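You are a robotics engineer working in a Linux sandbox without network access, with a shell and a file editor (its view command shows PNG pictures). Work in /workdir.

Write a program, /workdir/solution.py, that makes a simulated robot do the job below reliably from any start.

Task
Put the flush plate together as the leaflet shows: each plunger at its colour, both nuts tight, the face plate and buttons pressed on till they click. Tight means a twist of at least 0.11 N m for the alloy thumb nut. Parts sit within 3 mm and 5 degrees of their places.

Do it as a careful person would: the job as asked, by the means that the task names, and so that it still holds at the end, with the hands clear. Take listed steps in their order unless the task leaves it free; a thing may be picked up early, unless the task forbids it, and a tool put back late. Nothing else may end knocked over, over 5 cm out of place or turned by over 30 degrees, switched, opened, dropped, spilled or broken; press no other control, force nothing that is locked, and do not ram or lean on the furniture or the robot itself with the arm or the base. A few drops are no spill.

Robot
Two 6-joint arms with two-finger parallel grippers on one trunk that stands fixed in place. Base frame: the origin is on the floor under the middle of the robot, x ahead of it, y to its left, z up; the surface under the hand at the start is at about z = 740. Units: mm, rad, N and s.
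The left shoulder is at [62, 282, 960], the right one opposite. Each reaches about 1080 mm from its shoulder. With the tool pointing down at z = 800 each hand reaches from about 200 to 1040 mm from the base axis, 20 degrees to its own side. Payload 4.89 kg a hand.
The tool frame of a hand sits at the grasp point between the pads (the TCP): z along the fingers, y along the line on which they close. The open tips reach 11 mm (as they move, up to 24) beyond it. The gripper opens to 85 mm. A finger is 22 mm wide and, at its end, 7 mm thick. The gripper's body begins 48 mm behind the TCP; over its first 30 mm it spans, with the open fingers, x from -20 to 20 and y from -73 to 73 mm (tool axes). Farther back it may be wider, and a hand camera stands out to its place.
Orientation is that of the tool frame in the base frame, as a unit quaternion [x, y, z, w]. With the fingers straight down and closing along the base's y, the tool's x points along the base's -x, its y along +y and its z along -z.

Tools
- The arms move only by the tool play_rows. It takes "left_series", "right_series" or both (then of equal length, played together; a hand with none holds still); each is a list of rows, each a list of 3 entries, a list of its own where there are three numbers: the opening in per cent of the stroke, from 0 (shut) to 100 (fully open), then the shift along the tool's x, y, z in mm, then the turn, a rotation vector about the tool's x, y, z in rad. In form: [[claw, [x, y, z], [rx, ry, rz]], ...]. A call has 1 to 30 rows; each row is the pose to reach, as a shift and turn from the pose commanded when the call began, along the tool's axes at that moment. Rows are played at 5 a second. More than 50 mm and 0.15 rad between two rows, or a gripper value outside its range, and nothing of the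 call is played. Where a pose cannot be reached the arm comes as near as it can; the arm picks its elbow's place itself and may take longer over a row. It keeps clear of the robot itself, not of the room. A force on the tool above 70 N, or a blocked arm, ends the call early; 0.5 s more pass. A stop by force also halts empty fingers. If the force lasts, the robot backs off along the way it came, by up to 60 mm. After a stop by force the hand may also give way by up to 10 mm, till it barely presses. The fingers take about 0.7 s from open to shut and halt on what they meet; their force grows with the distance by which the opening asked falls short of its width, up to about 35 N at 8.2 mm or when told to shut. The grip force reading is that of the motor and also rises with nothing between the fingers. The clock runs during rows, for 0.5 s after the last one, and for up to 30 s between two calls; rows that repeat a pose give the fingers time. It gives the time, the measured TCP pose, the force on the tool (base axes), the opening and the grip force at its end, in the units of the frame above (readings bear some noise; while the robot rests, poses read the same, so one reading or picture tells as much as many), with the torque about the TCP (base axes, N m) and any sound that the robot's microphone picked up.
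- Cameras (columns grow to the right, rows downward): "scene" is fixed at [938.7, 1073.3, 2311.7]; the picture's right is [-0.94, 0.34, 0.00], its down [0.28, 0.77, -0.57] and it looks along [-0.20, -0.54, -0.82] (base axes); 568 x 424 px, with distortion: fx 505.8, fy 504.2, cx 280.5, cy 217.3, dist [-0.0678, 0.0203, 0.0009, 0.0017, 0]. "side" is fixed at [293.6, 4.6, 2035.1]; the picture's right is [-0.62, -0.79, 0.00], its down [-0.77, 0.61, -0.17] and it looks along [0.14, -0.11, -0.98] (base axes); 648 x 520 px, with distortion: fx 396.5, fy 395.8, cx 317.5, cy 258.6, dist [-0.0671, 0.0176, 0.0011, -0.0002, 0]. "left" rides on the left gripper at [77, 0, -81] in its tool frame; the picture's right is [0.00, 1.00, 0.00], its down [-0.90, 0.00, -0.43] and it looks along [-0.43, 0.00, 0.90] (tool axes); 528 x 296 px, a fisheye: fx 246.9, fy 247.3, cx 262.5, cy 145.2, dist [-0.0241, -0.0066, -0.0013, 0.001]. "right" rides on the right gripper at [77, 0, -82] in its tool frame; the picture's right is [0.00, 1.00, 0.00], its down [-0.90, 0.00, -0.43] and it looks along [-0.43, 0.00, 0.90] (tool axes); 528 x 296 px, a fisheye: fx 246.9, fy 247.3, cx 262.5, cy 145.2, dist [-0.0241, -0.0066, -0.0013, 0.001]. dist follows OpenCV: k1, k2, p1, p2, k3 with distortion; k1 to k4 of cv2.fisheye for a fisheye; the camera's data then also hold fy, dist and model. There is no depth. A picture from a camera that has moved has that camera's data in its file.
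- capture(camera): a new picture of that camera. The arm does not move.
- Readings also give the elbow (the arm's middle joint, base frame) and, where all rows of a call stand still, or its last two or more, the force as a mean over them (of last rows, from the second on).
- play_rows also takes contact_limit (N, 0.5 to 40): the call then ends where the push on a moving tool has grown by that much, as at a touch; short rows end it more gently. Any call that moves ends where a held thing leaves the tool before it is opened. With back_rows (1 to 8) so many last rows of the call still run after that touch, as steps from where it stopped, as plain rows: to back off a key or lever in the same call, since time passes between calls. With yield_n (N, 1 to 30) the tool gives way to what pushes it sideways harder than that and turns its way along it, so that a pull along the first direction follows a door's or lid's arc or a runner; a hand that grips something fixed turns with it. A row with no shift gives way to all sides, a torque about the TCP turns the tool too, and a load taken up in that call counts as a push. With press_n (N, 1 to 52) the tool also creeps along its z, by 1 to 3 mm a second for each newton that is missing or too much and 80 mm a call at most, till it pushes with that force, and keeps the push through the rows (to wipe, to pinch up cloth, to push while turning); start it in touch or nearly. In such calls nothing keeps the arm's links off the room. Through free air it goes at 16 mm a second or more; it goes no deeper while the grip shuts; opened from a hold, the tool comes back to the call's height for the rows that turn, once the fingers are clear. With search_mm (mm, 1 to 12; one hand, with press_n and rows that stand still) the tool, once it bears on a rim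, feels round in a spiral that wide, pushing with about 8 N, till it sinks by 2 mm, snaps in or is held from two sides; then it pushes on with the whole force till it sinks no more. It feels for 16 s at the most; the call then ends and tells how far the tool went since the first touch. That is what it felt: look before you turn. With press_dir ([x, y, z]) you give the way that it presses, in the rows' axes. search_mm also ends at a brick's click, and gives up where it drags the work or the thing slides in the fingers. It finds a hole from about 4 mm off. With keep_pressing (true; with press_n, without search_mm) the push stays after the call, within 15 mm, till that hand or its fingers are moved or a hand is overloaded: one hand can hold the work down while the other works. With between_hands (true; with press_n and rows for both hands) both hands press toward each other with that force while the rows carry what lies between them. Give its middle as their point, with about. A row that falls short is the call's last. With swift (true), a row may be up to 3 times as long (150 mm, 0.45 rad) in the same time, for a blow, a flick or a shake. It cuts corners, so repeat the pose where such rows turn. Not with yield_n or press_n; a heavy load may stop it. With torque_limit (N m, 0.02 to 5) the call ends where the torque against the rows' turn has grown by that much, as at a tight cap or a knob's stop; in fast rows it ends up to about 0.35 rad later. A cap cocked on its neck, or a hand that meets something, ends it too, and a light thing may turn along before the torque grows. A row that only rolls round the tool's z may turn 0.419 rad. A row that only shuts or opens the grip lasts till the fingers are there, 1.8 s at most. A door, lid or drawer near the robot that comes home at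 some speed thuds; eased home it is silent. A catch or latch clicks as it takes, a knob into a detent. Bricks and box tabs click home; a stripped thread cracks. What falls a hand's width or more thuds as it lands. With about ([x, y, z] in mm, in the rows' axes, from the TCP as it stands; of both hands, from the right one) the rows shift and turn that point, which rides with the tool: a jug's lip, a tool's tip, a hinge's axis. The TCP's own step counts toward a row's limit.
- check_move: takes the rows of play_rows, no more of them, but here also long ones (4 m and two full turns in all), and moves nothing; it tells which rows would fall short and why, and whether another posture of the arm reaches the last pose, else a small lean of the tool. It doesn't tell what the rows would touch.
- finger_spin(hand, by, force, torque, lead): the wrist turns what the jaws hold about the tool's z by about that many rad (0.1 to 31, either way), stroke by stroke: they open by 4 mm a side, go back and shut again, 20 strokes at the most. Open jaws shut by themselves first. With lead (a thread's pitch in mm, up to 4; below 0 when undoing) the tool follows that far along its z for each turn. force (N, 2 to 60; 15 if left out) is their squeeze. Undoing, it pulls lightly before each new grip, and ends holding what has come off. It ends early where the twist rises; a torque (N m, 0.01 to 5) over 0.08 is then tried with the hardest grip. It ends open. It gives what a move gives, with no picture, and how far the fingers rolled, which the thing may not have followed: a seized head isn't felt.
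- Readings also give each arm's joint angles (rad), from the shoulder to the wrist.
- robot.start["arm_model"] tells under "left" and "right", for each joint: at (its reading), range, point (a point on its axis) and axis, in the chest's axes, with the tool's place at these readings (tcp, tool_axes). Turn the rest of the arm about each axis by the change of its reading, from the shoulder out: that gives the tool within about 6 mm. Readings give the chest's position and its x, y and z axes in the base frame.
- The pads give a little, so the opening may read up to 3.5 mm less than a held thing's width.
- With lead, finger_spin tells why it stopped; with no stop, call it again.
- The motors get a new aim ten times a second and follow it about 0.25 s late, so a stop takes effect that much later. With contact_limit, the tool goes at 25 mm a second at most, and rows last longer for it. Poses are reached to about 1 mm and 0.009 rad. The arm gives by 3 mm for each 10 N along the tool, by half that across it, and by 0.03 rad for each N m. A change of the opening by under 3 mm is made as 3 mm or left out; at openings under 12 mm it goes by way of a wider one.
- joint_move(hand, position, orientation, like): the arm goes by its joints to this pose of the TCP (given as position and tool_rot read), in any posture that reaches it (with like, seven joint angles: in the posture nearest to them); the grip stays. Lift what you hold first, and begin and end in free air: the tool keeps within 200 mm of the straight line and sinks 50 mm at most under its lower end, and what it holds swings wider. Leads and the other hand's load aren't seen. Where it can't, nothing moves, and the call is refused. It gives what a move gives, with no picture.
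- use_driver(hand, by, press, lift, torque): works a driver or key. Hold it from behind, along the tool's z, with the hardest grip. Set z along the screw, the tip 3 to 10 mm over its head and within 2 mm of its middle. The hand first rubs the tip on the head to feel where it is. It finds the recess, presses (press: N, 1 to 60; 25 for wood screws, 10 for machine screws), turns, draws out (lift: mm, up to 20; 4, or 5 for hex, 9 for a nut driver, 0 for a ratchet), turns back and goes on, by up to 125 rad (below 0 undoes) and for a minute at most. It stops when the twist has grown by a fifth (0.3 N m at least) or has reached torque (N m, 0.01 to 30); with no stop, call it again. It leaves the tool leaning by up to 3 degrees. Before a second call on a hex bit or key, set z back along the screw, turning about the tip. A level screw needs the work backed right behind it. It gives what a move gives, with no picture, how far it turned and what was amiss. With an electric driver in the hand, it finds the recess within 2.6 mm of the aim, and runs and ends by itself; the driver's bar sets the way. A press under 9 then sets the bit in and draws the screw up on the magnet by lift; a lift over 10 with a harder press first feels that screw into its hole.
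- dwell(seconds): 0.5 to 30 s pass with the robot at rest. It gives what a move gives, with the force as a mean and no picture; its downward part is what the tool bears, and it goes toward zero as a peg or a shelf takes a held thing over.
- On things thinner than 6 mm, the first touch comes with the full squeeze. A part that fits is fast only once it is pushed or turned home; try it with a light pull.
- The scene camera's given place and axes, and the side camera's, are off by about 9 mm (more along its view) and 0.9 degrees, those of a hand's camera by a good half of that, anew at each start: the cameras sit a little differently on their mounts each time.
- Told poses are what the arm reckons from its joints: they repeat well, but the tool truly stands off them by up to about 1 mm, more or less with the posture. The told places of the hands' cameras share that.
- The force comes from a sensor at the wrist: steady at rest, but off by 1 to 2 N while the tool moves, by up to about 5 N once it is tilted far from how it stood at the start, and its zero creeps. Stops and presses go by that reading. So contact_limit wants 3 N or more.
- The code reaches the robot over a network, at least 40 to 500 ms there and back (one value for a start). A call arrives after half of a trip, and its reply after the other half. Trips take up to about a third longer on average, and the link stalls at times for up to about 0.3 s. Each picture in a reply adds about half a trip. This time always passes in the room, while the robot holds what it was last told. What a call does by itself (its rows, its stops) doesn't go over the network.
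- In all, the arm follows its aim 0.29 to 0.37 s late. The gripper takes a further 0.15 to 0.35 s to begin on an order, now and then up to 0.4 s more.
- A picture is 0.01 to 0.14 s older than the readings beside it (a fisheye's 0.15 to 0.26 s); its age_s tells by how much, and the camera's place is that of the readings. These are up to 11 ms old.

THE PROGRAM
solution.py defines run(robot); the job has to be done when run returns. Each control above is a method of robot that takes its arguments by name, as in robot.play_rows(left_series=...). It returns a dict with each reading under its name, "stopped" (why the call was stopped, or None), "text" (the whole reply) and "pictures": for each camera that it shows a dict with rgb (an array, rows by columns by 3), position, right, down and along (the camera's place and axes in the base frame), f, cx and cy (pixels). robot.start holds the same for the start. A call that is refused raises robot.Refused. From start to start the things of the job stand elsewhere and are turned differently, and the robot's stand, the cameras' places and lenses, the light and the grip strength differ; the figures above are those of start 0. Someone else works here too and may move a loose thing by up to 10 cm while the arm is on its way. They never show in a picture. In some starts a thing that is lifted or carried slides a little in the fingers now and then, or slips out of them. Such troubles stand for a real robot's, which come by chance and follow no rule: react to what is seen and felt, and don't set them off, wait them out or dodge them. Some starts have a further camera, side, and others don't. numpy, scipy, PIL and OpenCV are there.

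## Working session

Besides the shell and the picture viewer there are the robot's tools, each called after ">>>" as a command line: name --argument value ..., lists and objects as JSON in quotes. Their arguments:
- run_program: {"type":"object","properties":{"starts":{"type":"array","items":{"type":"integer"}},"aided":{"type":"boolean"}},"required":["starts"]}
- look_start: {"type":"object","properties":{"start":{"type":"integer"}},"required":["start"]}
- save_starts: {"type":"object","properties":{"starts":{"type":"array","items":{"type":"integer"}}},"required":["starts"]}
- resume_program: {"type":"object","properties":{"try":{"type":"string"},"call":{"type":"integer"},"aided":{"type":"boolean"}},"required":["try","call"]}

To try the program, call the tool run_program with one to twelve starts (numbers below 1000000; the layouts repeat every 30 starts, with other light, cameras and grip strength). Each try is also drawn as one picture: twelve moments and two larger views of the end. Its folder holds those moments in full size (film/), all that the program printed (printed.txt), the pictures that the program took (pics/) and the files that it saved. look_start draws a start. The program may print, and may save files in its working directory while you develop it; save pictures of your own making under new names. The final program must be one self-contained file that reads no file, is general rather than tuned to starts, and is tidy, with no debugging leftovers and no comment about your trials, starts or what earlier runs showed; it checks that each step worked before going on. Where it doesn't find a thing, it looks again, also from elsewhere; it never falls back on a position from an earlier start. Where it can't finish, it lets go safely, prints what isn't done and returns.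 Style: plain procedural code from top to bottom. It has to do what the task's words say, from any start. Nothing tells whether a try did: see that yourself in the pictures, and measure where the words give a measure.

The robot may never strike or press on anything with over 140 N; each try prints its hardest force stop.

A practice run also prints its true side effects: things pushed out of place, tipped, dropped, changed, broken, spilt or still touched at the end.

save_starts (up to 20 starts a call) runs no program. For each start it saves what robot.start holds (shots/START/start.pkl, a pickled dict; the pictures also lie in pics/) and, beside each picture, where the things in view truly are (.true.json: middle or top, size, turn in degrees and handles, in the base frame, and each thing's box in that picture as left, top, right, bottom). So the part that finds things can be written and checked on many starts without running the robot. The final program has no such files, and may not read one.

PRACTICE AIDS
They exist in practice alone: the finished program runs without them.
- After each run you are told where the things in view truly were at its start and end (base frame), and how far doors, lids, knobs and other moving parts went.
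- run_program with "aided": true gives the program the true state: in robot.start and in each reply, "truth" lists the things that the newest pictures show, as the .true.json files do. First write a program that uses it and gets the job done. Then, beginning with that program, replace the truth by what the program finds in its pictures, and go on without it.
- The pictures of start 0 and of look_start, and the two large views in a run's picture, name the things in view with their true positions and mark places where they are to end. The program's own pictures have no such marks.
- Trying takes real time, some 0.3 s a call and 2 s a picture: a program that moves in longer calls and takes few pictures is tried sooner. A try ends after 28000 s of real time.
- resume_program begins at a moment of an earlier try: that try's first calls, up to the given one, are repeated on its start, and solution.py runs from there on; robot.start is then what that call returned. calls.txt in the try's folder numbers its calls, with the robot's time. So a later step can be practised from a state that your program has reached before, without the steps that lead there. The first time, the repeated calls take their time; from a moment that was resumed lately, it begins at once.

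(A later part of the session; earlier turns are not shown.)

```bash
cd /workdir && cat src/f_job.py
```

```text
# ---------------------------------------------------------------- putting the parts on the frame
# Seats are poses in the frame's axes. For each kind: how far above its seat it is held ready, how far above
# its seat it comes to rest before it is pressed or screwed home, and how much that height may be off.

def seat_at(x, z):
    return np.array([x, 0.0, z]), np.eye(3)


SEATS = {"spring": [seat_at(-45, 17), seat_at(45, 17)],
         "blue plunger": [seat_at(-45, 33)], "green plunger": [seat_at(45, 33)],
         "bar": [seat_at(0, 39)], "nut": [seat_at(-92, 48.5), seat_at(92, 48.5)], "plate": [seat_at(0, 53)],
         "large button": [seat_at(-45, 58)], "small button": [seat_at(45, 58)]}
APPROACH = {"spring": (28, 0, 3.5), "blue plunger": (24, 0, 3.5), "green plunger": (24, 0, 3.5), "bar": (28, 0, 3.5),
            "nut": (18, 4.5, 2.0), "plate": (17, 3.0, 2.9), "large button": (19, 1, 3.0), "small button": (19, 1, 3.0)}
ATTEMPTS = 20
PRESSED = ["plate", *BUTTONS]
NUDGES = [(0, 0)] * 3 + [(radius * np.cos(k * 2.4), radius * np.sin(k * 2.4))
                         for k, radius in enumerate(np.linspace(0.9, 2.4, 10))]


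def seating_tool(hand, kind, seat, held):
    """The tool pose that brings a held part to its seat with the least roll, if the hand gets there."""
    ways = [compose(state["frame"], (seat[0], yawed(way))) for way in ([0] if kind == "plate" else [0, np.pi])]
    tools = [compose(way, inverse(held)) for way in ways]
    tools = [tool for tool in tools if reachable(hand, raised(tool, APPROACH[kind][0]), 1)]
    return min(tools, key=lambda tool: abs(posture(hand, tool)["roll"]), default=None)


def seen_in_hand(view):
    """How the held part sits in the fingers by a picture, or None if it has slid too far to be made out."""
    kind, views = state["held"]["kind"], [past_fingers(view)]
    slack, reaches, least = (([1.5, 0.2, 0.7, 0, 0.03, 0], (4, 3, 2, 1.5), 0.25) if kind in ROUND else
                             ([2, 2, 1, 0.02, 0.02, 0.01], (8, 5, 3, 2, 1.5, 1.5), 0.4))
    seen = fit(views, SHAPES[kind], compose(view["tool"], state["held"]["pose"]), slack, reaches)
    return compose(inverse(view["tool"]), seen) if support(views, SHAPES[kind], seen) > least else None


def insert(hand, seat):
    """Lowers the held part onto its seat, feeling for the right depth; True if it rests there.

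    The pads centre a round part better than a picture shows it, unless it has slid or won't go in."""
    held = state["held"]
    kind, (ready, rest, leeway) = held["kind"], APPROACH[held["kind"]]
    tool = seating_tool(hand, kind, seat, held["pose"])
    if tool is None or not carry(hand, raised(tool, ready)):
        return False
    for attempt, nudge in enumerate(NUDGES):
        view = look(hand)
        seen = seen_in_hand(view) if holding(hand) else None
        if seen is None:
            return False
        if kind not in ROUND or length(seen[0] - held["pose"][0]) > 2.2:
            held["pose"] = seen
        if kind != "plate" and not fix_frame([view]):
            state["stale"] = True
            return False
        tool = seating_tool(hand, kind, (seat[0] + [*nudge, 0], seat[1]), seen if attempt > 1 else held["pose"]) or tool
        gap = lower(hand, raised(tool, rest), leeway + 1.5)
        if abs(gap) < leeway:
            return holding(hand)
        move(hand, raised(tool, ready), step=8, rest=1)
        if gap < 0 and kind == "nut":
            break
    return False


def touch_top(hand, kind, seat, force=4.0, start=12.0):
    """Presses shut finger tips on a part at its seat; tells how much higher its top is than it is in the end."""
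    top = max(piece[:, 2].max() for piece in pieces(kind))
    roll = np.clip(posture(hand, measured(hand))["roll"], -2.5, 2.5)
    tool = upright_tool(hand, placed(state["frame"], seat[0] + (top + tip_depth(0)) * UP), roll)
    if not travel(hand, within_reach(hand, raised(tool, start))):
        return np.inf
    grip(hand, 0)
    gap = lower(hand, tool, 4 + force / 1.5, limit=force)
    rise(hand, 22)
    return gap


def press_home(hand, kind, seat):
    """Presses the plate or a button till it has clicked."""
    for force in (30, 40) if kind == "plate" else (18, 30):
        gap = touch_top(hand, kind, seat, force)
        if state["clicked"]:
            return abs(gap) < 3
    return False


def spin(hand, angle, lead):
    text = note(state["robot"].finger_spin(hand=hand, by=angle, force=20, torque=0.16, lead=lead))["text"]
    state["opening"][hand], state["held"] = width(hand), None
    return text


def tighten(hand, seat):
    """Spins a nut down till the twist has risen, and feels that it is all the way down."""
    for _ in range(6):
        text = spin(hand, 31, 0.8)
        if "stopped:" in text:
            break
        position, rotation = measured(hand)
        move(hand, (np.array([*placed(state["frame"], seat[0])[:2], position[2]]), rotation))
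    rise(hand, 25)
    return "torque asked for" in text and abs(touch_top(hand, "nut", seat)) < 2.2


def finish_nut(hand, seat, gap):
    """Tightens a nut that is on its stud already. One that spins freely on the bar is upside down and is taken off."""
    grasp = GRIPS["nut"]
    middle = placed(state["frame"], seat[0] + max(gap, 0) * UP)
    tool = middle + (grasp["tips"] + tip_depth(grasp["width"])) * UP, measured(hand)[1]
    grip(hand, grasp["take"])
    if lower(hand, tool, 0) < 3:
        grip(hand, 0)
    if abs(width(hand) - grasp["width"]) > 3:
        let_go(hand, grasp["take"])
        return False
    if gap > 2 or "torque asked for" in spin(hand, 20, 0.1):
        return tighten(hand, seat)
    grip(hand, 0)
    state.update(stale=False, held={"kind": "nut", "hand": hand, "grasp": grasp, "taken at": tool, "known": True,
                                    "pose": squared("nut", compose(inverse(tool), (middle, DOWN)))})
    rise(hand, 30)
    put_away()
    return False


def seen_on_seat(views, kind, seat):
    views = [past_fingers(view) for view in views]
    pose = fit(views, SHAPES[kind], compose(state["frame"], seat), [1, 1, 1, 0.02, 0.02, 0.01])
    return support(views, SHAPES[kind], pose) > 0.4


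def came_to_its_seat(hand, kind, seat):
    """Feels and looks whether a part that was lost lies on its seat, and if so makes it fast where that is needed."""
    take_over(hand)
    _, rest, leeway = APPROACH[kind]
    for along in (-70, 70) if kind == "bar" else (0,):
        gap = touch_top(hand, kind, (seat[0] + [along, 0, 0], seat[1]), start=45)
        if not -2.5 < gap < rest + leeway:
            return False
    if kind == "nut":
        return finish_nut(hand, seat, gap)
    if kind in PRESSED:
        return press_home(hand, kind, seat)
    return seen_on_seat(close_views(hand, placed(state["frame"], seat[0]), 100, [-1.5, 0, 1.5]), kind, seat)


def look_at_frame(hand):
    """Measures the frame with this hand's camera."""
    return fix_frame(close_views(hand, state["frame"][0], 110, [-1.5, 1.5]), (8, 5, 3, 2, 1.5, 1.5))


def near_frame(thing):
    return np.all(np.abs(placed(inverse(state["frame"]), thing["pose"][0])[:2]) < [150, 110])


def lies_on_frame(thing):
    return thing["pose"][0][2] > state["table"] + 24 and length(thing["pose"][0] - state["frame"][0]) < 230


def best_plan(taker, thing, seat, tried):
    """A grasp that hasn't failed yet, if possible one that leads straight to the seat.

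    Where the neighbours leave no room, the fingers open less, and doubtful neighbours are left to be felt for."""
    kind, pose = thing["kind"], thing["pose"]
    for tight, least in ((False, 0), (True, 0), (False, 0.5), (True, 0.5)):
        others = neighbours(thing, least)
        plans = straight_grasps(taker, thing, others, tight) if kind not in ROUND or tilt(pose) < 0.01 else []
        for plan in plans:
            held = squared(kind, compose(inverse(plan["tool"]), pose))
            plan["direct"] = (taker == state["hand for"][kind] and not (kind == "plate" and lies_on_frame(thing))
                              and abs(held[0][0]) < 31 and seating_tool(taker, kind, seat, held) is not None)
        plans.sort(key=lambda plan: not plan["direct"])
        for plan in plans + (leaning_grasps(taker, thing, others, tight) if kind in ROUND else []):
            if is_new(plan["tool"], tried):
                return plan
    return None


def make_room(hand, thing, tried):
    """Pushes a part that can't be grasped away from what is in the way; False if there is no way to."""
    plan = push_plan(hand, thing, tried)
    if plan is None:
        return False
    tool = plan["tool"]
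    tried.append(tool)
    state["opening"][hand] = 0.0
    if travel(hand, within_reach(hand, raised(tool, 20))) and lower(hand, tool, 4, limit=3.0) < 4:
        move(hand, (measured(hand)[0] + plan["push"] + 0.5 * UP, measured(hand)[1]), step=4.0, contact_limit=8.0)
        thing["pose"] = thing["pose"][0] + plan["shift"], thing["pose"][1]
    rise(hand, 40)
    if near_frame(thing):
        state["stale"] |= not look_at_frame(hand)
    return True


def put_away():
    """Sets down the part that a hand still holds."""
    held = state["held"]
    if held and holding(held["hand"]):
        set_down(held["hand"], measured(held["hand"])[1])


def mount(kind, seat):
    """Puts one part on the frame, righting it on the table first if need be."""
    tried = []
    for attempt in range(ATTEMPTS):
        hand = state["hand for"][kind]
        if kind in state["lost"] and (state["stale"] or not attempt) and came_to_its_seat(hand, kind, seat):
            return True
        if state["stale"]:
            survey()
        if not state["mounted"] and not frame_in_reach(state["frame"], 3):
            draw_frame_closer()
        if not reaches_seat(hand, state["frame"], seat):
            hand = state["hand for"][kind] = next((side for side in SIDE if reaches_seat(side, state["frame"], seat)), hand)
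        thing = locate(kind)
        if thing is None:
            return False
        if kind == "plate" and not lies_on_frame(thing) and not look_at_frame(hand):
            state["stale"] = True
            continue
        taker = hand_at(thing)
        plan = best_plan(taker, thing, seat, tried)
        state["clicked"] = False
        if plan is None:
            if not make_room(taker, thing, tried):
                state["stale"], tried = True, []
        elif not pick(taker, thing, plan):
            tried.append(plan["tool"])
            state["stale"] |= near_frame(thing) and not look_at_frame(taker)
        elif not plan.get("direct"):
            set_down(taker, plan["ending"])
        elif not insert(hand, seat):
            put_away()
        elif fasten(hand, kind, seat):
            return True
        else:
            lose(hand, kind)
    return False


def fasten(hand, kind, seat):
    if kind == "nut":
        return tighten(hand, seat)
    let_go(hand, GRIPS[kind]["leave"])
    return press_home(hand, kind, seat) if kind in PRESSED else seen_on_seat([look(hand)], kind, seat)


def reaches_seat(hand, frame, seat, spare=3):
    return posture(hand, upright_tool(hand, placed(frame, seat[0] + 48 * UP)))["stretch"] < 816 - spare


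def frame_in_reach(frame, spare):
    """Whether each part's hand gets over its seats, with the frame standing so."""
    return all(reaches_seat(hand, frame, seat, spare) for kind, hand in state["hand for"].items() for seat in SEATS[kind])


def draw_frame_closer():
    """Slides the frame by a sleeve, along a free way, as little as it takes to bring its seats in reach."""
    frame = state["frame"]
    others, base = heights(state["things"], 4), placed(frame, block((-116, 116), (-77, 77), (0, 0), 6)[::2])
    shifts = sorted(block((-150, 0), (-150, 150), (0, 0), 6)[::2], key=length)
    shift = next((shift for shift in shifts if frame_in_reach((frame[0] + shift, frame[1]), 12) and all(
        height_at(others, base + share * shift).max() <= state["table"] for share in (0.25, 0.5, 0.75, 1))), None)
    if shift is None:
        return
    grasps = [(hand, compose(frame, (np.array([x, 0, 9 + tip_depth(19)]), yawed(way) @ DOWN)))
              for hand in SIDE for x in (-45, 45) for way in (0, np.pi)]
    grasps = [(hand, tool) for hand, tool in grasps if reachable(hand, raised(tool, 30))]
    if grasps:
        hand, tool = max(grasps, key=lambda entry: entry[1][0] @ unit(shift) - abs(posture(*entry)["roll"]))
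        take_over(hand)
        state["opening"][hand] = 38
        if travel(hand, raised(tool, 25)) and lower(hand, tool, 0, step=3.0) < 3:
            grip(hand, 0)
            move(hand, (measured(hand)[0] + shift, measured(hand)[1]), step=6)
            state["frame"] = frame[0] + (measured(hand)[0] - tool[0]) * [1, 1, 0], frame[1]
        let_go(hand, 38)
        state["stale"] = not look_at_frame(hand)


def get_bearings():
    """Surveys the table, calibrates both cameras on the frame and shares the parts out between the hands."""
    for state["surveys"] in range(3):
        state["frame"] = None
        views = [view for hand in SIDE for view in views_from_above(hand)]
        if find_frame(views) and all(calibrate(hand) for hand in list(SIDE)[::-1]):
            state["leaflet"] = find_leaflet(views)
            take_stock(views)
            plates = [thing["pose"][0] for thing in state["things"] if thing["kind"] == "plate"]
            inner, outer = ("right", "left") if plates and plates[0][1] > state["frame"][0][1] else ("left", "right")
            state["hand for"] = {kind: outer if kind in PRESSED else inner for kind in SEATS}
            return True
    return False


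def run(robot):
    begin(robot)
    steps = [(kind, seat) for kind, seats in SEATS.items() for seat in seats]
    try:
        if get_bearings():
            while steps and mount(*steps[0]):
                state["mounted"].append(steps.pop(0))
    except robot.Refused as refusal:
        print("The robot refused a move:", refusal)
    put_away()
    for hand in SIDE:
        park(hand)
    if steps:
        print("Not done:", ", ".join(kind for kind, _ in steps))
```

```bash
cd /workdir && cat src/d_plan.py
```

```text
# ---------------------------------------------------------------- planning grasps
# For each part: its width between the pads, the openings to take it and to let it go, where the finger tips go
# along its axis, where the pads may touch it, and the tilts at which it may be set down, with a price for each.
# From a small tilt it falls upright; a large one is a stop on the way.

def shaft(low, high):
    return np.outer(np.linspace(low, high, int(high - low)), UP)


STEM = {"width": 14.0, "take": 40, "leave": 26, "tips": 4.0, "touch": shaft(3, 23), "rests": {0: 0, 1.17: 1.5}}
FOOT = {"width": 12.0, "take": 38, "leave": 24, "touch": shaft(-23, -4), "rests": {}}
KNOB = {"tips": 2.5, "touch": shaft(-9, 9), "rests": {0: 0, 0.2: 0.5, 0.42: 1.5, np.pi / 2: 1.5}}
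GRIPS = {
    "spring": {"width": 26.4, "take": 45, "leave": 38, "tips": -3.0, "touch": shaft(-12, 12),
               "rests": {0: 0, 0.17: 0.5, 0.35: 1.5}},
    "blue plunger": STEM,
    "green plunger": STEM,
    "nut": {"width": 19.6, "take": 35, "leave": 30, "tips": -3.0, "touch": shaft(-5.5, 5.5),
            "rests": {0: 0, 0.25: 0.3, 0.5: 0.9, 1.7: 1.0, 1.85: 1.5}},
    "large button": {"width": 58.0, "take": 74, "leave": 68, **KNOB},
    "small button": {"width": 41.6, "take": 58, "leave": 52, **KNOB},
    "bar": {"width": 32.0, "take": 50, "leave": 44, "tips": -2.2},
    "plate": {"width": 37.6, "take": 60, "leave": 46, "tips": -3.5},
}
BY_THE_ENDS = {"spring": {"width": 26.0, "take": 44, "leave": 38, "touch": ring(0, 0, 12, 0)[0][::2], "rests": {}},
               "nut": {"width": 11.0, "take": 28, "leave": 22, "touch": ring(0, 0, 7, 0)[0], "rests": {}}}
MOST_LEAN = 0.97


def hand_points(grasp):
    """Points where the fingers sweep as they take a part, and coarser ones on the rest of the hand; in the tool frame."""
    tip, outer = tip_depth(grasp["width"]), grasp["take"] / 2
    finger = np.concatenate([block((-11, 11), (grasp["width"] / 2, outer + 7.5), (tip - 15, tip), 5.5),
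                             block((-7.5, 7.5), (outer + 7.5, outer + 13.5), (tip - 36, tip - 5), 8)])
    links = block((-20, 20), (0, outer + 28), (-66, tip - 39), 20)
    return (np.concatenate([finger, finger * [1, -1, 1]]),
            np.concatenate([links, links * [1, -1, 1], block((-55, 40), (-40, 40), (-170, -72), 26),
                            block((45, 100), (-17, 17), (-112, -74), 24)]))


def neighbours(thing, least):
    """All other things, save the round ones that were seen less surely than so."""
    return [other for other in all_but(thing)
            if other["kind"] not in ROUND or max(other.get("likeness", {}).values(), default=1) >= least]


def obstacles(things, tight):
    """Height maps for the fingers, for what is merely close to them and for the rest of the hand."""
    return [heights(things, margin) for margin in (1, 6, 3 if tight else 12)]


def narrowed(grasp, tight):
    return {**grasp, "take": grasp["width"] + 7} if tight else grasp


def hand_room(maps, points, positions, rotation):
    """The least gap under the hand at tool positions, and the share of the fingers that comes close to things."""
    fingers, body = (positions[..., None, :] + part @ rotation.T for part in points)
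    return (np.minimum(room(maps[0], fingers), room(maps[2], body) - 3),
            np.mean(fingers[..., 2] < height_at(maps[1], fingers) + 1, axis=-1))


def room(height_map, cloud):
    """The least gap between a cloud of points and what is under it."""
    return np.min(cloud[..., 2] - height_at(height_map, cloud), axis=-1)


def arm_fits(hand, pose, height_map, spare=1.0):
    wrists = posture(hand, pose)["wrists"][:, None] + block((-50, 50), (-50, 50), (-62, -62), 50)
    return reachable(hand, pose, spare) and room(height_map, wrists.reshape(-1, 3)) > 20


def straight_grasps(hand, thing, others, tight):
    """Grasps along an upright part's axis, the cheapest first."""
    kind, pose = thing["kind"], thing["pose"]
    grasp = narrowed(GRIPS[kind], tight)
    points, maps = hand_points(grasp), obstacles(others, tight)
    headings = {"bar": [0, np.pi], "plate": [-np.pi / 2, np.pi / 2]}.get(kind, np.arange(24) * np.pi / 12)
    shifts = {"bar": 6 * np.arange(-14, 15) if tight else 12 * np.arange(-2, 3), "plate": [3.9]}.get(kind, [0])
    outward = unit(np.cross(pose[0] - state["shoulder"][hand], UP))
    found = []
    for heading, shift, lean, lift in product(headings, shifts, [0] if kind in ROUND else [0, 0.06, 0.12], [0, 1, 2]):
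        rotation = turn(lean * outward) @ pose[1] @ yawed(heading) @ DOWN
        tips = placed(pose, [shift, 0, grasp["tips"] + lift + 15 * lean])
        tool = tips - tip_depth(grasp["width"]) * rotation[:, 2], rotation
        gap, crowding = hand_room(maps, points, *tool)
        if gap > 0.8 and arm_fits(hand, tool, maps[2]):
            price = 30 * lean + lift + abs(shift) / 25 + 20 * crowding + 0.3 * abs(posture(hand, tool)["roll"])
            found.append({"price": price, "tool": tool, "grasp": grasp, "ending": swing(pose[1][:, 2], UP) @ rotation})
    return sorted(found, key=lambda plan: plan["price"])


def pad_cover(kind, grasp, middles, attitude):
    """How many millimetres of a part lie on the pads, for places of its middle in the tool frame."""
    def inside(offsets):
        points = middles[:, None] + offsets
        return np.minimum(11 - np.abs(points[..., 0]), 18 - np.abs(points[..., 2] - tip_depth(grasp["width"]) + 18))

    covered = np.clip(inside(grasp["touch"] @ attitude.T) / 3.5, 0, 1).sum(axis=1)
    collar = np.outer(np.linspace(-14, 14, 15), np.cross(attitude[:, 2], [0, 1, 0]))
    return covered * (inside(collar).max(axis=1) < -3) if "plunger" in kind else covered


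def leaning_grasps(hand, thing, others, tight):
    """Grasps of a round part however it lies, each with the tool's attitude to set it down in, the cheapest first."""
    kind, (middle, attitude) = thing["kind"], thing["pose"]
    maps, axis = obstacles(others, tight), attitude[:, 2]
    ways = [(GRIPS[kind], way * unit(np.cross(UP, axis))) for way in (1, -1)]
    if abs(axis[2]) > 0.998:
        ways = [(GRIPS[kind], yawed(k * np.pi / 6)[:, 1]) for k in range(12)]
    elif "plunger" in kind:
        ways += [(FOOT, closing) for _, closing in ways]
    elif abs(axis[2]) < 0.2 and kind in BY_THE_ENDS:
        ways += [(BY_THE_ENDS[kind], way * unit(axis * [1, 1, 0])) for way in (1, -1)]
    found = []
    for grasp, closing in ways:
        grasp = narrowed(grasp, tight)
        points, tip = hand_points(grasp), tip_depth(grasp["width"])
        places = block((-24, 24), (0, 0), (tip - 16, tip + 20), 1.5)[::2]
        now = np.arctan2(np.cross(UP, axis) @ closing, axis[2])
        changes = {wrapped(way * rest - now): price for rest, price in grasp["rests"].items()
                   for way in (1, -1) if rest == 0 or rest < abs(now) - 0.15}
        changes.setdefault(0, 12.0 if thing.get("moved") else 3.0)
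        for lean in np.linspace(-MOST_LEAN, MOST_LEAN, 3 if axis[2] > 0.998 else 23):
            rotation = turn(lean * closing) @ np.c_[np.cross(UP, closing), closing, -UP]
            covered = pad_cover(kind, grasp, places, rotation.T @ attitude)
            middles, covered = places[covered > 2.5], covered[covered > 2.5]
            gap, crowding = hand_room(maps, points, middle - middles @ rotation.T, rotation)
            prices = 8 / covered + 0.01 * np.abs(middles[:, 0]) + price_of_gap(gap + 0.4) + 8 * crowding
            for change, price in changes.items():
                if abs(lean + change) <= MOST_LEAN and len(middles):
                    righting = turn(change * closing)
                    up = (righting @ rotation)[2]
                    gap = standing_height(kind, righting @ attitude) + np.min(np.concatenate(points) @ up) - middles @ up
                    total = prices + price_of_gap(gap) + price + lean ** 2 + (lean + change) ** 2
                    tool = middle - rotation @ middles[total.argmin()], rotation
                    if np.isfinite(total.min()) and arm_fits(hand, tool, maps[2]):
                        found.append({"price": total.min(), "tool": tool, "grasp": grasp,
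                                      "ending": righting @ rotation})
    return sorted(found, key=lambda plan: plan["price"])


def price_of_gap(gap):
    return np.where(gap > 1.2, 0.3 * np.maximum(3.5 - gap, 0), np.inf)


def overlap(height_map, cloud, shifts):
    """The share of a cloud of points that lies within or under things, after each of the shifts."""
    return np.mean(cloud[:, 2] + 2.5 < height_at(height_map, cloud + shifts[:, None]), axis=1)


def way_out(thing):
    """The least shift that gets a part out from under what is mounted, if a small one does."""
    shifts = np.array(sorted(block((-6, 6), (-6, 6), (0, 0), 1.01)[::2], key=length))
    cloud = np.concatenate(clouds(thing["kind"], thing["pose"]))
    near = heights(mounted(), 2) - 3
    return shifts[np.argmax(overlap(near, cloud, shifts) == 0)]


def fingers_behind(hand, thing, shift, before, after):
    """Ways to dip the shut fingers in behind a part and push it by a shift, each with its price."""
    middle, cloud = thing["pose"][0], np.concatenate(clouds(thing["kind"], thing["pose"]))
    way, across, tip = unit(shift), unit(np.cross(UP, shift)), tip_depth(0)
    line = cloud[np.abs((cloud - middle) @ across) < 9]
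    line = line[line @ way < np.min(line @ way) + 12]
    rear, backs = middle + np.min((line - middle) @ way) * way, np.arange(1.0, 15)
    fingers, body = hand_points({"width": 0, "take": 0})
    points = np.concatenate([fingers, block((-11, 11), (-7, 7), (tip - 12, tip), 2)]), body
    found = []
    for lean, roll in [(0, np.pi / 2), (0, -np.pi / 2), *product((0, 0.35, 0.6, 0.8, -0.85), (0, np.pi))]:
        rotation = turn(lean * across) @ np.c_[-way, across, -UP] @ yawed(roll)
        tips = points[0] @ rotation.T
        lowest = tips[tips[:, 2] < tips[:, 2].min() + 0.1].mean(axis=0)
        places = rear - np.outer(backs, way) - lowest
        places[:, 2] += 1 - hand_room(before, points, places, rotation)[0]
        places[:, 2] = np.maximum(places[:, 2], line[:, 2].min() + 2 - lowest[2])
        depths = np.minimum(line[:, 2].max() - places[:, 2] - lowest[2], 5)
        for k in [k for k in np.argsort(-depths - 0.02 * backs) if depths[k] > max(-2.5, depths.max() - 1.5)][::3]:
            ahead = tips[tips[:, 2] < lowest[2] + max(depths[k], 2)] + places[k]
            push, tool = shift + ((rear - ahead) @ way).min() * way, (places[k], rotation)
            path = places[k] + np.outer(np.linspace(0, 1, 8), push)
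            if hand_room(after, points, path, rotation)[0].min() > -0.5 and arm_fits(hand, tool, after[2]):
                found.append({"price": abs(lean) + 5 - depths[k], "tool": tool, "push": push})
                break
    return found


def is_new(tool, tried):
    misses = [compose(inverse(other), tool) for other in tried]
    return all(length(shift) > 6 or length(turn_vector(rotation)) > 0.3 for shift, rotation in misses)


def push_plan(hand, thing, tried):
    """For a part with no room round it: a shift, if possible one after which it can be grasped, and how to push it."""
    kind, pose, others = thing["kind"], thing["pose"], neighbours(thing, 0.5)
    cloud, count = np.concatenate(clouds(kind, pose)), 16 if kind in ROUND else 4
    shifts = np.array([yawed(2 * np.pi * k / count) @ unit(pose[1][:, 0] * [1, 1, 0]) * far
                       for k in range(count) for far in (9, 13, 20, 30, 45, 65)])
    solid, before, after = heights(others), obstacles(others + [thing], True), obstacles(others, True)
    blocked = np.max([overlap(solid, cloud, share * shifts) for share in np.linspace(0.04, 1, 25)], axis=0)
    blocked = np.maximum(blocked - overlap(solid, cloud, np.zeros((1, 3))), 0)
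    crowded = sum(overlap(heights(others, margin), cloud, shifts) for margin in (6, 14, 24))
    prices = crowded + 30 * blocked + np.linalg.norm(shifts, axis=1) / 500
    found = [{**plan, "price": plan["price"] + 2 * prices[k], "shift": shifts[k]}
             for k in np.argsort(prices)[:60] if blocked[k] < 0.05
             for plan in fingers_behind(hand, thing, shifts[k], before, after) if is_new(plan["tool"], tried)]
    found.sort(key=lambda plan: plan["price"])
    for plan in found[:10 if kind in ROUND else 80]:
        moved = {"kind": kind, "pose": (pose[0] + plan["shift"] - 3 * unit(plan["shift"]), pose[1])}
        if (leaning_grasps if kind in ROUND else straight_grasps)(hand, moved, others, True):
            return plan
    return found[0] if found else None


def free_place(hand, rotation):
    """A tool pose, leaning like the given one, that sets the held part down on a level, free spot."""
    held = state["held"]
    kind, points, usual = held["kind"], hand_points(held["grasp"]), state["hand for"][held["kind"]]
    attitude = rotation @ held["pose"][1]
    others, window = heights(all_but()), np.ones((57, 57) if kind in ROUND else (21, 21), np.uint8)
    highest, lowest = cv2.dilate(others, window), cv2.erode(others, window)
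    maps = [heights(all_but(), margin) for margin in (10, 10, 22)]
    spots = block((450, 780), (-480, 480), (0, 0), 15)[::2]
    for spot in sorted(spots, key=lambda spot: abs(length((spot - measured(hand)[0])[:2]) - 40)):
        level = float(height_at(highest, spot))
        found = []
        if level <= min(height_at(lowest, spot), state["table"] + 10):
            for heading in np.arange(16) * np.pi / 8:
                there = spot + (level + standing_height(kind, attitude)) * UP, yawed(heading) @ attitude
                under, tool = np.concatenate(clouds(kind, there)), compose(there, inverse(held["pose"]))
                arm = posture(hand, tool)
                if (np.all(height_at(highest, under) == height_at(lowest, under))
                        and (kind in ROUND or 0.35 < abs(arm["roll"]) < 2.7)
                        and hand_room(maps, points, *tool)[0] > -3.5 and arm_fits(hand, tool, maps[2], 30)
                        and reachable(usual, upright_tool(usual, spot + (level + 100) * UP), 20)):
                    found.append((abs(abs(arm["roll"]) - 0.8) + arm["sideways"] - arm["wrists"][:, 2].min() / 50, tool))
        if found:
            return min(found, key=lambda entry: entry[0])[1]
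    return held["taken at"]
```

```bash
cd /workdir && cat src/c_survey.py
```

```text
# ---------------------------------------------------------------- the table from above

CORNER = np.array([200.0, -720.0])
EXTENT = np.array([960, 1460])


def table_grid(height, spacing):
    x, y = np.indices((EXTENT / spacing).astype(int)) * spacing
    return np.dstack([x + CORNER[0], y + CORNER[1], np.full(x.shape, state["table"] + height)])


def from_above(views, pictures, height, spacing):
    """Blends pictures taken from the views into one map of a level plane; the sharper view counts more."""
    grid = table_grid(height, spacing)
    total, weights = 0.0, 0.0
    for view, picture in zip(views, pictures):
        places = pixels(view, grid)
        sight = eye(view)[0] - grid
        weight = sampled(view["clear"], places) * (sight[..., 2] / 300 * (9e4 / np.sum(sight ** 2, axis=2)) ** 1.5) ** 2
        total = total + weight * sampled(picture, places)
        weights = weights + weight
    return (total / (weights + 0.002)).astype(np.float32)


def colour_sign(view, kind):
    """How much each pixel has the colour of a kind of thing, from -1 to 1."""
    red, green, blue = np.moveaxis(cv2.GaussianBlur(view["image"], (0, 0), 0.7) / view["wood"], 2, 0)
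    bright = (red + green + blue) / 3
    cool = (blue - red) / (blue + red + 0.12)
    leafy = (green - np.maximum(red, blue)) / (green + 0.15)
    grey = (cool - 0.09) / 0.06
    signs = {"frame": lambda: np.minimum(grey, (0.66 - bright) / 0.12),
             "board": lambda: np.where((bright > 1.05) | (cool < -0.25), 0, np.minimum(grey, (bright - 0.35) / 0.2)),
             "plate": lambda: np.minimum(grey + 0.5, (bright - 1.0) / 0.15),
             "bar": lambda: (-cool - 0.16) / 0.1,
             "blue": lambda: (cool - 0.43) / 0.08,
             "green": lambda: (leafy - 0.12) / 0.06}
    return np.clip(signs[kind](), -1, 1).astype(np.float32)


def peaks(values, spacing, apart, count):
    """The highest points of a map, as value and place."""
    tops = np.argwhere((values == ndimage.maximum_filter(values, int(2 * apart / spacing) + 1)) & (values > 0))
    found = []
    for top in sorted(tops, key=lambda cell: -values[tuple(cell)])[:8 * count]:
        if all(length(CORNER + spacing * top - place) > apart for _, place in found):
            found.append((float(values[tuple(top)]), CORNER + spacing * top))
    return found[:count]


def rectangles(views, kind, middle, count):
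    """Level poses where a rectangle of the kind's size and colour stands out, the best first."""
    half_x, half_y, _, top = SHAPES[kind]["boxes"][0]
    spacing = 4.0
    sign = from_above(views, [colour_sign(view, kind) for view in views], middle + top, spacing)
    reach = int(np.hypot(half_x + 20, half_y + 20) / spacing)
    offsets = np.moveaxis(np.indices((2 * reach + 1,) * 2) - reach, 0, 2) * spacing
    angles = np.arange(0, np.pi, np.pi / 60)
    scores = []
    for angle in angles:
        beyond = np.max(np.abs(offsets @ yawed(angle)[:2, :2]) - [half_x, half_y], axis=2)
        inside, around = beyond < -1, (beyond > 2) & (beyond < 16)
        kernel = (inside / inside.sum() - around / around.sum()).astype(np.float32)
        scores.append(cv2.filter2D(sign, -1, kernel, borderType=cv2.BORDER_CONSTANT) / 2)
    best = np.argmax(scores, axis=0)
    return [(score, (np.array([*place, state["table"] + middle]),
                     yawed(angles[best[tuple(((place - CORNER) / spacing).astype(int))]])))
            for score, place in peaks(np.max(scores, axis=0), spacing, 100, count)]


def oddness(view, size):
    """How far each pixel's colour is from all that runs on beyond it: high in spots, low along edges."""
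    shrink = 9 / size
    image = cv2.resize(view["image"] / view["wood"], None, fx=shrink, fy=shrink, interpolation=cv2.INTER_AREA)
    image = np.log(image + 0.15).astype(np.float32)
    image += 1.5 * (image - image.mean(axis=2, keepdims=True))
    lines, columns = image.shape[:2]
    padded = cv2.copyMakeBorder(image, 20, 20, 20, 20, cv2.BORDER_REPLICATE)
    least = np.inf
    for angle in np.arange(32) * np.pi / 16:
        apart = [np.linalg.norm(image - cv2.getRectSubPix(padded, (columns, lines), (
            (columns + 39) / 2 + step * np.cos(angle), (lines + 39) / 2 + step * np.sin(angle))), axis=2)
            for step in (8, 12, 16)]
        least = np.minimum(least, sum(apart) / 3)
    return cv2.resize(np.clip(least - 0.04, 0, 0.3), view["clear"].shape[::-1])


def find_rectangle(views, kind, middles):
    """The best fit of the frame, bar or plate, tried both ways round and at each height, and its support."""
    found = [(0.0, None, 0.0)]
    for middle in middles:
        for score, (position, rotation) in rectangles(views, kind, middle, 2):
            for way in (0, np.pi) if score > 0.27 else ():
                pose = fit(views, SHAPES[kind], (position, rotation @ yawed(way)), [6, 6, 4, 0, 0, 0.05], (5, 3, 2, 1.5))
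                sure = support(views, SHAPES[kind], pose)
                dots = sum(colour_at(views, colour, placed(pose, [x, y, z]), 8)
                           for colour, (x, y, _, z, _) in DOTS.items() if kind == "frame")
                found.append((min(score, 0.7) + sure + 0.1 * dots, pose, sure))
    return max(found, key=lambda entry: entry[0])[1:]


def colour_at(views, colour, point, radius):
    """How much of a colour the views show about a point, from 0 to 1."""
    disc = point + block((-radius, radius), (-radius, radius), (0, 0), radius / 4)
    shares = [np.mean(sampled(colour_sign(view, colour), pixels(view, disc)[None]) > 0)
              for view in best_views(views, point, 3)]
    return min(1.0, 3 * max(shares, default=0.0))


def best_views(views, point, count):
    """The nearest of the views that show a point clearly."""
    about = point + block((-12, 12), (-12, 12), (0, 0), 6)
    shares = [(sampled(view["clear"], pixels(view, about)[None]).mean(), view) for view in views]
    return [view for _, view in sorted((entry for entry in shares if entry[0] > 0.3), key=lambda entry: (
        entry[0] < 0.6, length(eye(entry[1])[0] - point)))][:count]


def find_leaflet(views):
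    """The middle of the front edge of the leaflet, which leans behind the frame, before the wall."""
    white = from_above(views, [colour_sign(view, "plate") for view in views], 5, 4.0)
    x, y = (np.indices((41, 131)) - np.array([20, 65])[:, None, None]) * 4.0
    sheet, before = (x > 2) & (np.abs(y) < 210), (x < -2) & (x > -30) & (np.abs(y) < 210)
    beside = (x > 2) & (x < 40) & (np.abs(y) > 225)
    kernel = sheet / sheet.sum() - 0.7 * before / before.sum() - 0.3 * beside / beside.sum()
    score = cv2.filter2D(np.clip(white, -1, 0.3), -1, kernel.astype(np.float32))
    places = table_grid(0, 4.0)[..., :2]
    behind = places[..., 0] > state["frame"][0][0] + 60
    return places[behind][score[behind].argmax()]


# ---------------------------------------------------------------- what stands where

SMALL = ["spring", "nut", "holder"]
BUTTONS = ["large button", "small button"]
ROUND = {"spring": 13, "nut": 10, "holder": 14, "small button": 21, "large button": 29,
         "blue plunger": 23, "green plunger": 23}


def mounted():
    return [{"kind": kind, "pose": compose(state["frame"], seat)} for kind, seat in state["mounted"]]


def is_mounted(kind):
    return any(kind == name for name, _ in state["mounted"])


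def heights(things, margin=0, with_leaflet=True):
    """A map of the heights above the table in 1 mm cells, each thing widened by a margin."""
    found = np.zeros(EXTENT, np.float32)
    if with_leaflet:
        front, middle = (state["leaflet"] - CORNER).astype(int)
        found[:, max(0, middle - 235):middle + 235] = np.clip(1.4 * (np.arange(EXTENT[0]) - front + 16), 0, 275)[:, None]
        found[front + 185:] = 600
    solids = [cloud for thing in things for cloud in clouds(thing["kind"], thing["pose"])]
    for cloud in sorted(solids, key=lambda cloud: cloud[:, 2].max()):
        corners = cv2.convexHull(np.round(cloud[:, 1::-1] - CORNER[::-1]).astype(np.int32))
        cv2.fillConvexPoly(found, corners, float(cloud[:, 2].max() - state["table"]))
    return cv2.dilate(found, cv2.getStructuringElement(cv2.MORPH_ELLIPSE, (2 * margin + 1,) * 2))


def all_but(thing=None):
    frame = {"kind": "frame", "pose": state["frame"]}
    return [other for other in state["things"] if other is not thing] + [frame] + mounted()


def height_at(height_map, points):
    cells = np.clip(points[..., :2] - CORNER + 0.5, 0, EXTENT - 1).astype(int)
    return state["table"] + height_map[cells[..., 0], cells[..., 1]]


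def ground():
    """The heights of all that a small part may lie on."""
    return heights([thing for thing in all_but() if thing["kind"] not in ROUND], with_leaflet=False)


def examine(views, floor, place, kind, close):
    """The likeliest pose of a round part near a place, in any way that it may lie, and how sure that is."""
    shape, big = SHAPES[kind], "button" in kind
    under = height_at(floor, place + block((-1, 1), (-1, 1), (0, 0), 0.15)[:, :2] * (0.8 * ROUND[kind] + 4))
    span = 13 if close or "plunger" in kind else 8
    low = under.min() - 15 * (under.min() > state["table"] + 30)
    levels = np.linspace(low, under.max(), 3 + 2 * int((under.max() - low) / 16))[1::2]
    shifts = block((-span, span), (-span, span), (low - levels[0], levels[0] - low), 1.8 if close and not big else 2.6)
    most_tilt = 0 if kind == "holder" else np.pi / 2 if kind == "spring" or big else np.pi
    tries = []
    for axis in directions(np.pi / 14 if close else np.pi / 6, most_tilt):
        rotation = swing(UP, axis)
        starts = [(np.array([*place, level + standing_height(kind, rotation)]), rotation) for level in levels]
        tries.append(max((best_shift(views, shape, start, shifts) for start in starts), key=lambda entry: entry[0]))
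    tries = tries[:1] + sorted(tries[1:], key=lambda entry: -entry[0])[:7 if close else 2]
    poses = [fit(views, shape, pose, [3, 3, 3 if close else 1, 0.2, 0.2, 0]) for _, pose in tries]
    sure, pose = max(((support(views, shape, pose) - 0.03 * (tilt(pose) > 0.15), pose) for pose in poses),
                     key=lambda entry: entry[0])
    if tilt(pose) < (0.2 if under.max() - low < 2 else 0.07):
        pose = fit(views, shape, levelled(pose), [2, 2, 2, 0, 0, 0])
    return sure, pose


def classified(views, floor, place, kinds, close):
    """The thing at a place, with how well each of the kinds fits there."""
    fits = {kind: examine(views, floor, place, kind, close) for kind in kinds}
    kind = max(fits, key=lambda name: fits[name][0] - 0.14 * (name == "nut"))
    return {"kind": kind, "pose": fits[kind][1], "likeness": {name: entry[0] for name, entry in fits.items()}}


def blanked(view):
    """The view without the edges of the frame, the bar, the plate and what is mounted."""
    spots = [(x, y, radius, z, z) for x, y, radius, z, _ in DOTS.values()]
    known = [placed(state["frame"], piece) for piece in pieces("frame")[1:] + drums(spots)]
    for thing in mounted() + [thing for thing in state["things"] if thing["kind"] in ("bar", "plate")]:
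        shape = SHAPES[thing["kind"]]
        edges = [] if thing["kind"] in BUTTONS else drums(shape.get("cylinders", []))
        for half_x, half_y, _, top in shape.get("boxes", []):
            edges = walls(half_x + 1, half_y + 1, -top, top) + hoops(shape["circles"], -top)
        known += [placed(thing["pose"], piece) for piece in edges]
    return without(view, known)


def hands_for(point):
    """The hands that can reach down to a point, the nearer one first."""
    far = {hand: length((point - state["shoulder"][hand])[:2]) for hand in SIDE}
    return [hand for hand in sorted(SIDE, key=far.get) if 230 < far[hand] < 975]


def rings(views, height, radius):
    """A map of how well a ring of edges with none inside it fits, at each place of a level plane."""
    far = 2 * np.hypot(*(np.indices((41, 41)) - 20))
    on, inside = np.abs(far - radius) < 3, far < radius - 6
    edges = from_above(views, [view["edges"].max(axis=0) for view in views], height, 2.0)
    return cv2.filter2D(edges, -1, (on / on.sum() - inside / inside.sum()).astype(np.float32))


def round_things(views):
    """Things that may be loose round parts, the surest first."""
    def spots(pictures, height, blur):
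        return cv2.GaussianBlur(from_above(views, pictures, height, 2.0), (0, 0), blur)

    floor = ground()
    x, y, _ = np.moveaxis(table_grid(0, 2.0), 2, 0)
    open_table = (heights([])[::2, ::2] < 20) & (x < state["leaflet"][0] + 70) & (np.abs(y) < 640)
    open_table = cv2.erode(open_table.astype(np.uint8), np.ones((15, 15), np.uint8))
    high = floor[::2, ::2] > 30
    searches = [(spots([np.maximum(colour_sign(view, colour), 0) for view in views], 25, 3), 0.2, 6,
                 [colour + " plunger"]) for colour in DOTS]
    searches += [(np.where(high, rings(views, 74, ROUND[kind]), rings(views, 23, ROUND[kind])), 0.18, 6, BUTTONS)
                 for kind in BUTTONS]
    odd = [oddness(view, 14) for view in views]
    searches.append((np.where(high, spots(odd, 52, 2.5), spots(odd, 16, 2.5)), 0.12, 40, SMALL))
    found = []
    for values, least, count, kinds in searches:
        for value, place in peaks(values * open_table, 2.0, 18, count):
            point = np.array([*place, state["table"] + 16])
            taken = any(length(thing["pose"][0][:2] - place) < 15 for _, thing in found if "plunger" in thing["kind"])
            showing = best_views(views, point, 3)
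            if value > least and not taken and len(showing) > 1 and hands_for(point):
                thing = classified(showing, floor, place, kinds, False)
                thing["likeness"] = {kind: sure * min(1.0, value / (2 * least))
                                     for kind, sure in thing["likeness"].items()}
                if thing["likeness"][thing["kind"]] > (0.3 if kinds is BUTTONS else 0.2):
                    found.append((thing["likeness"][thing["kind"]] + (len(kinds) == 1), thing))
    things = []
    for _, thing in sorted(found, key=lambda entry: -entry[0]):
        if all(length(thing["pose"][0] - other["pose"][0]) > 4 + max(ROUND[thing["kind"]], ROUND[other["kind"]])
               for other in things):
            things.append(thing)
    return things


def take_stock(views):
    """Lists the boards and the loose parts that pictures from above show."""
    things = state["things"] = []
    for score, pose in rectangles(views, "board", 0, 2):
        if score > 0.38:
            things.append({"kind": "board", "likeness": {},
                           "pose": fit(views, SHAPES["board"], pose, [5, 5, 0, 0, 0, 0.04], (4, 2, 1.5))})
    for kind, middles in (("plate", (13, 57)), ("bar", (11, 45))):
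        pose = None if is_mounted(kind) else find_rectangle(views, kind, middles)[0]
        if pose:
            things.append({"kind": kind, "pose": pose, "likeness": {kind: 1.0}})
    things += round_things([with_edges(blanked(view), 0.8) for view in views])
```

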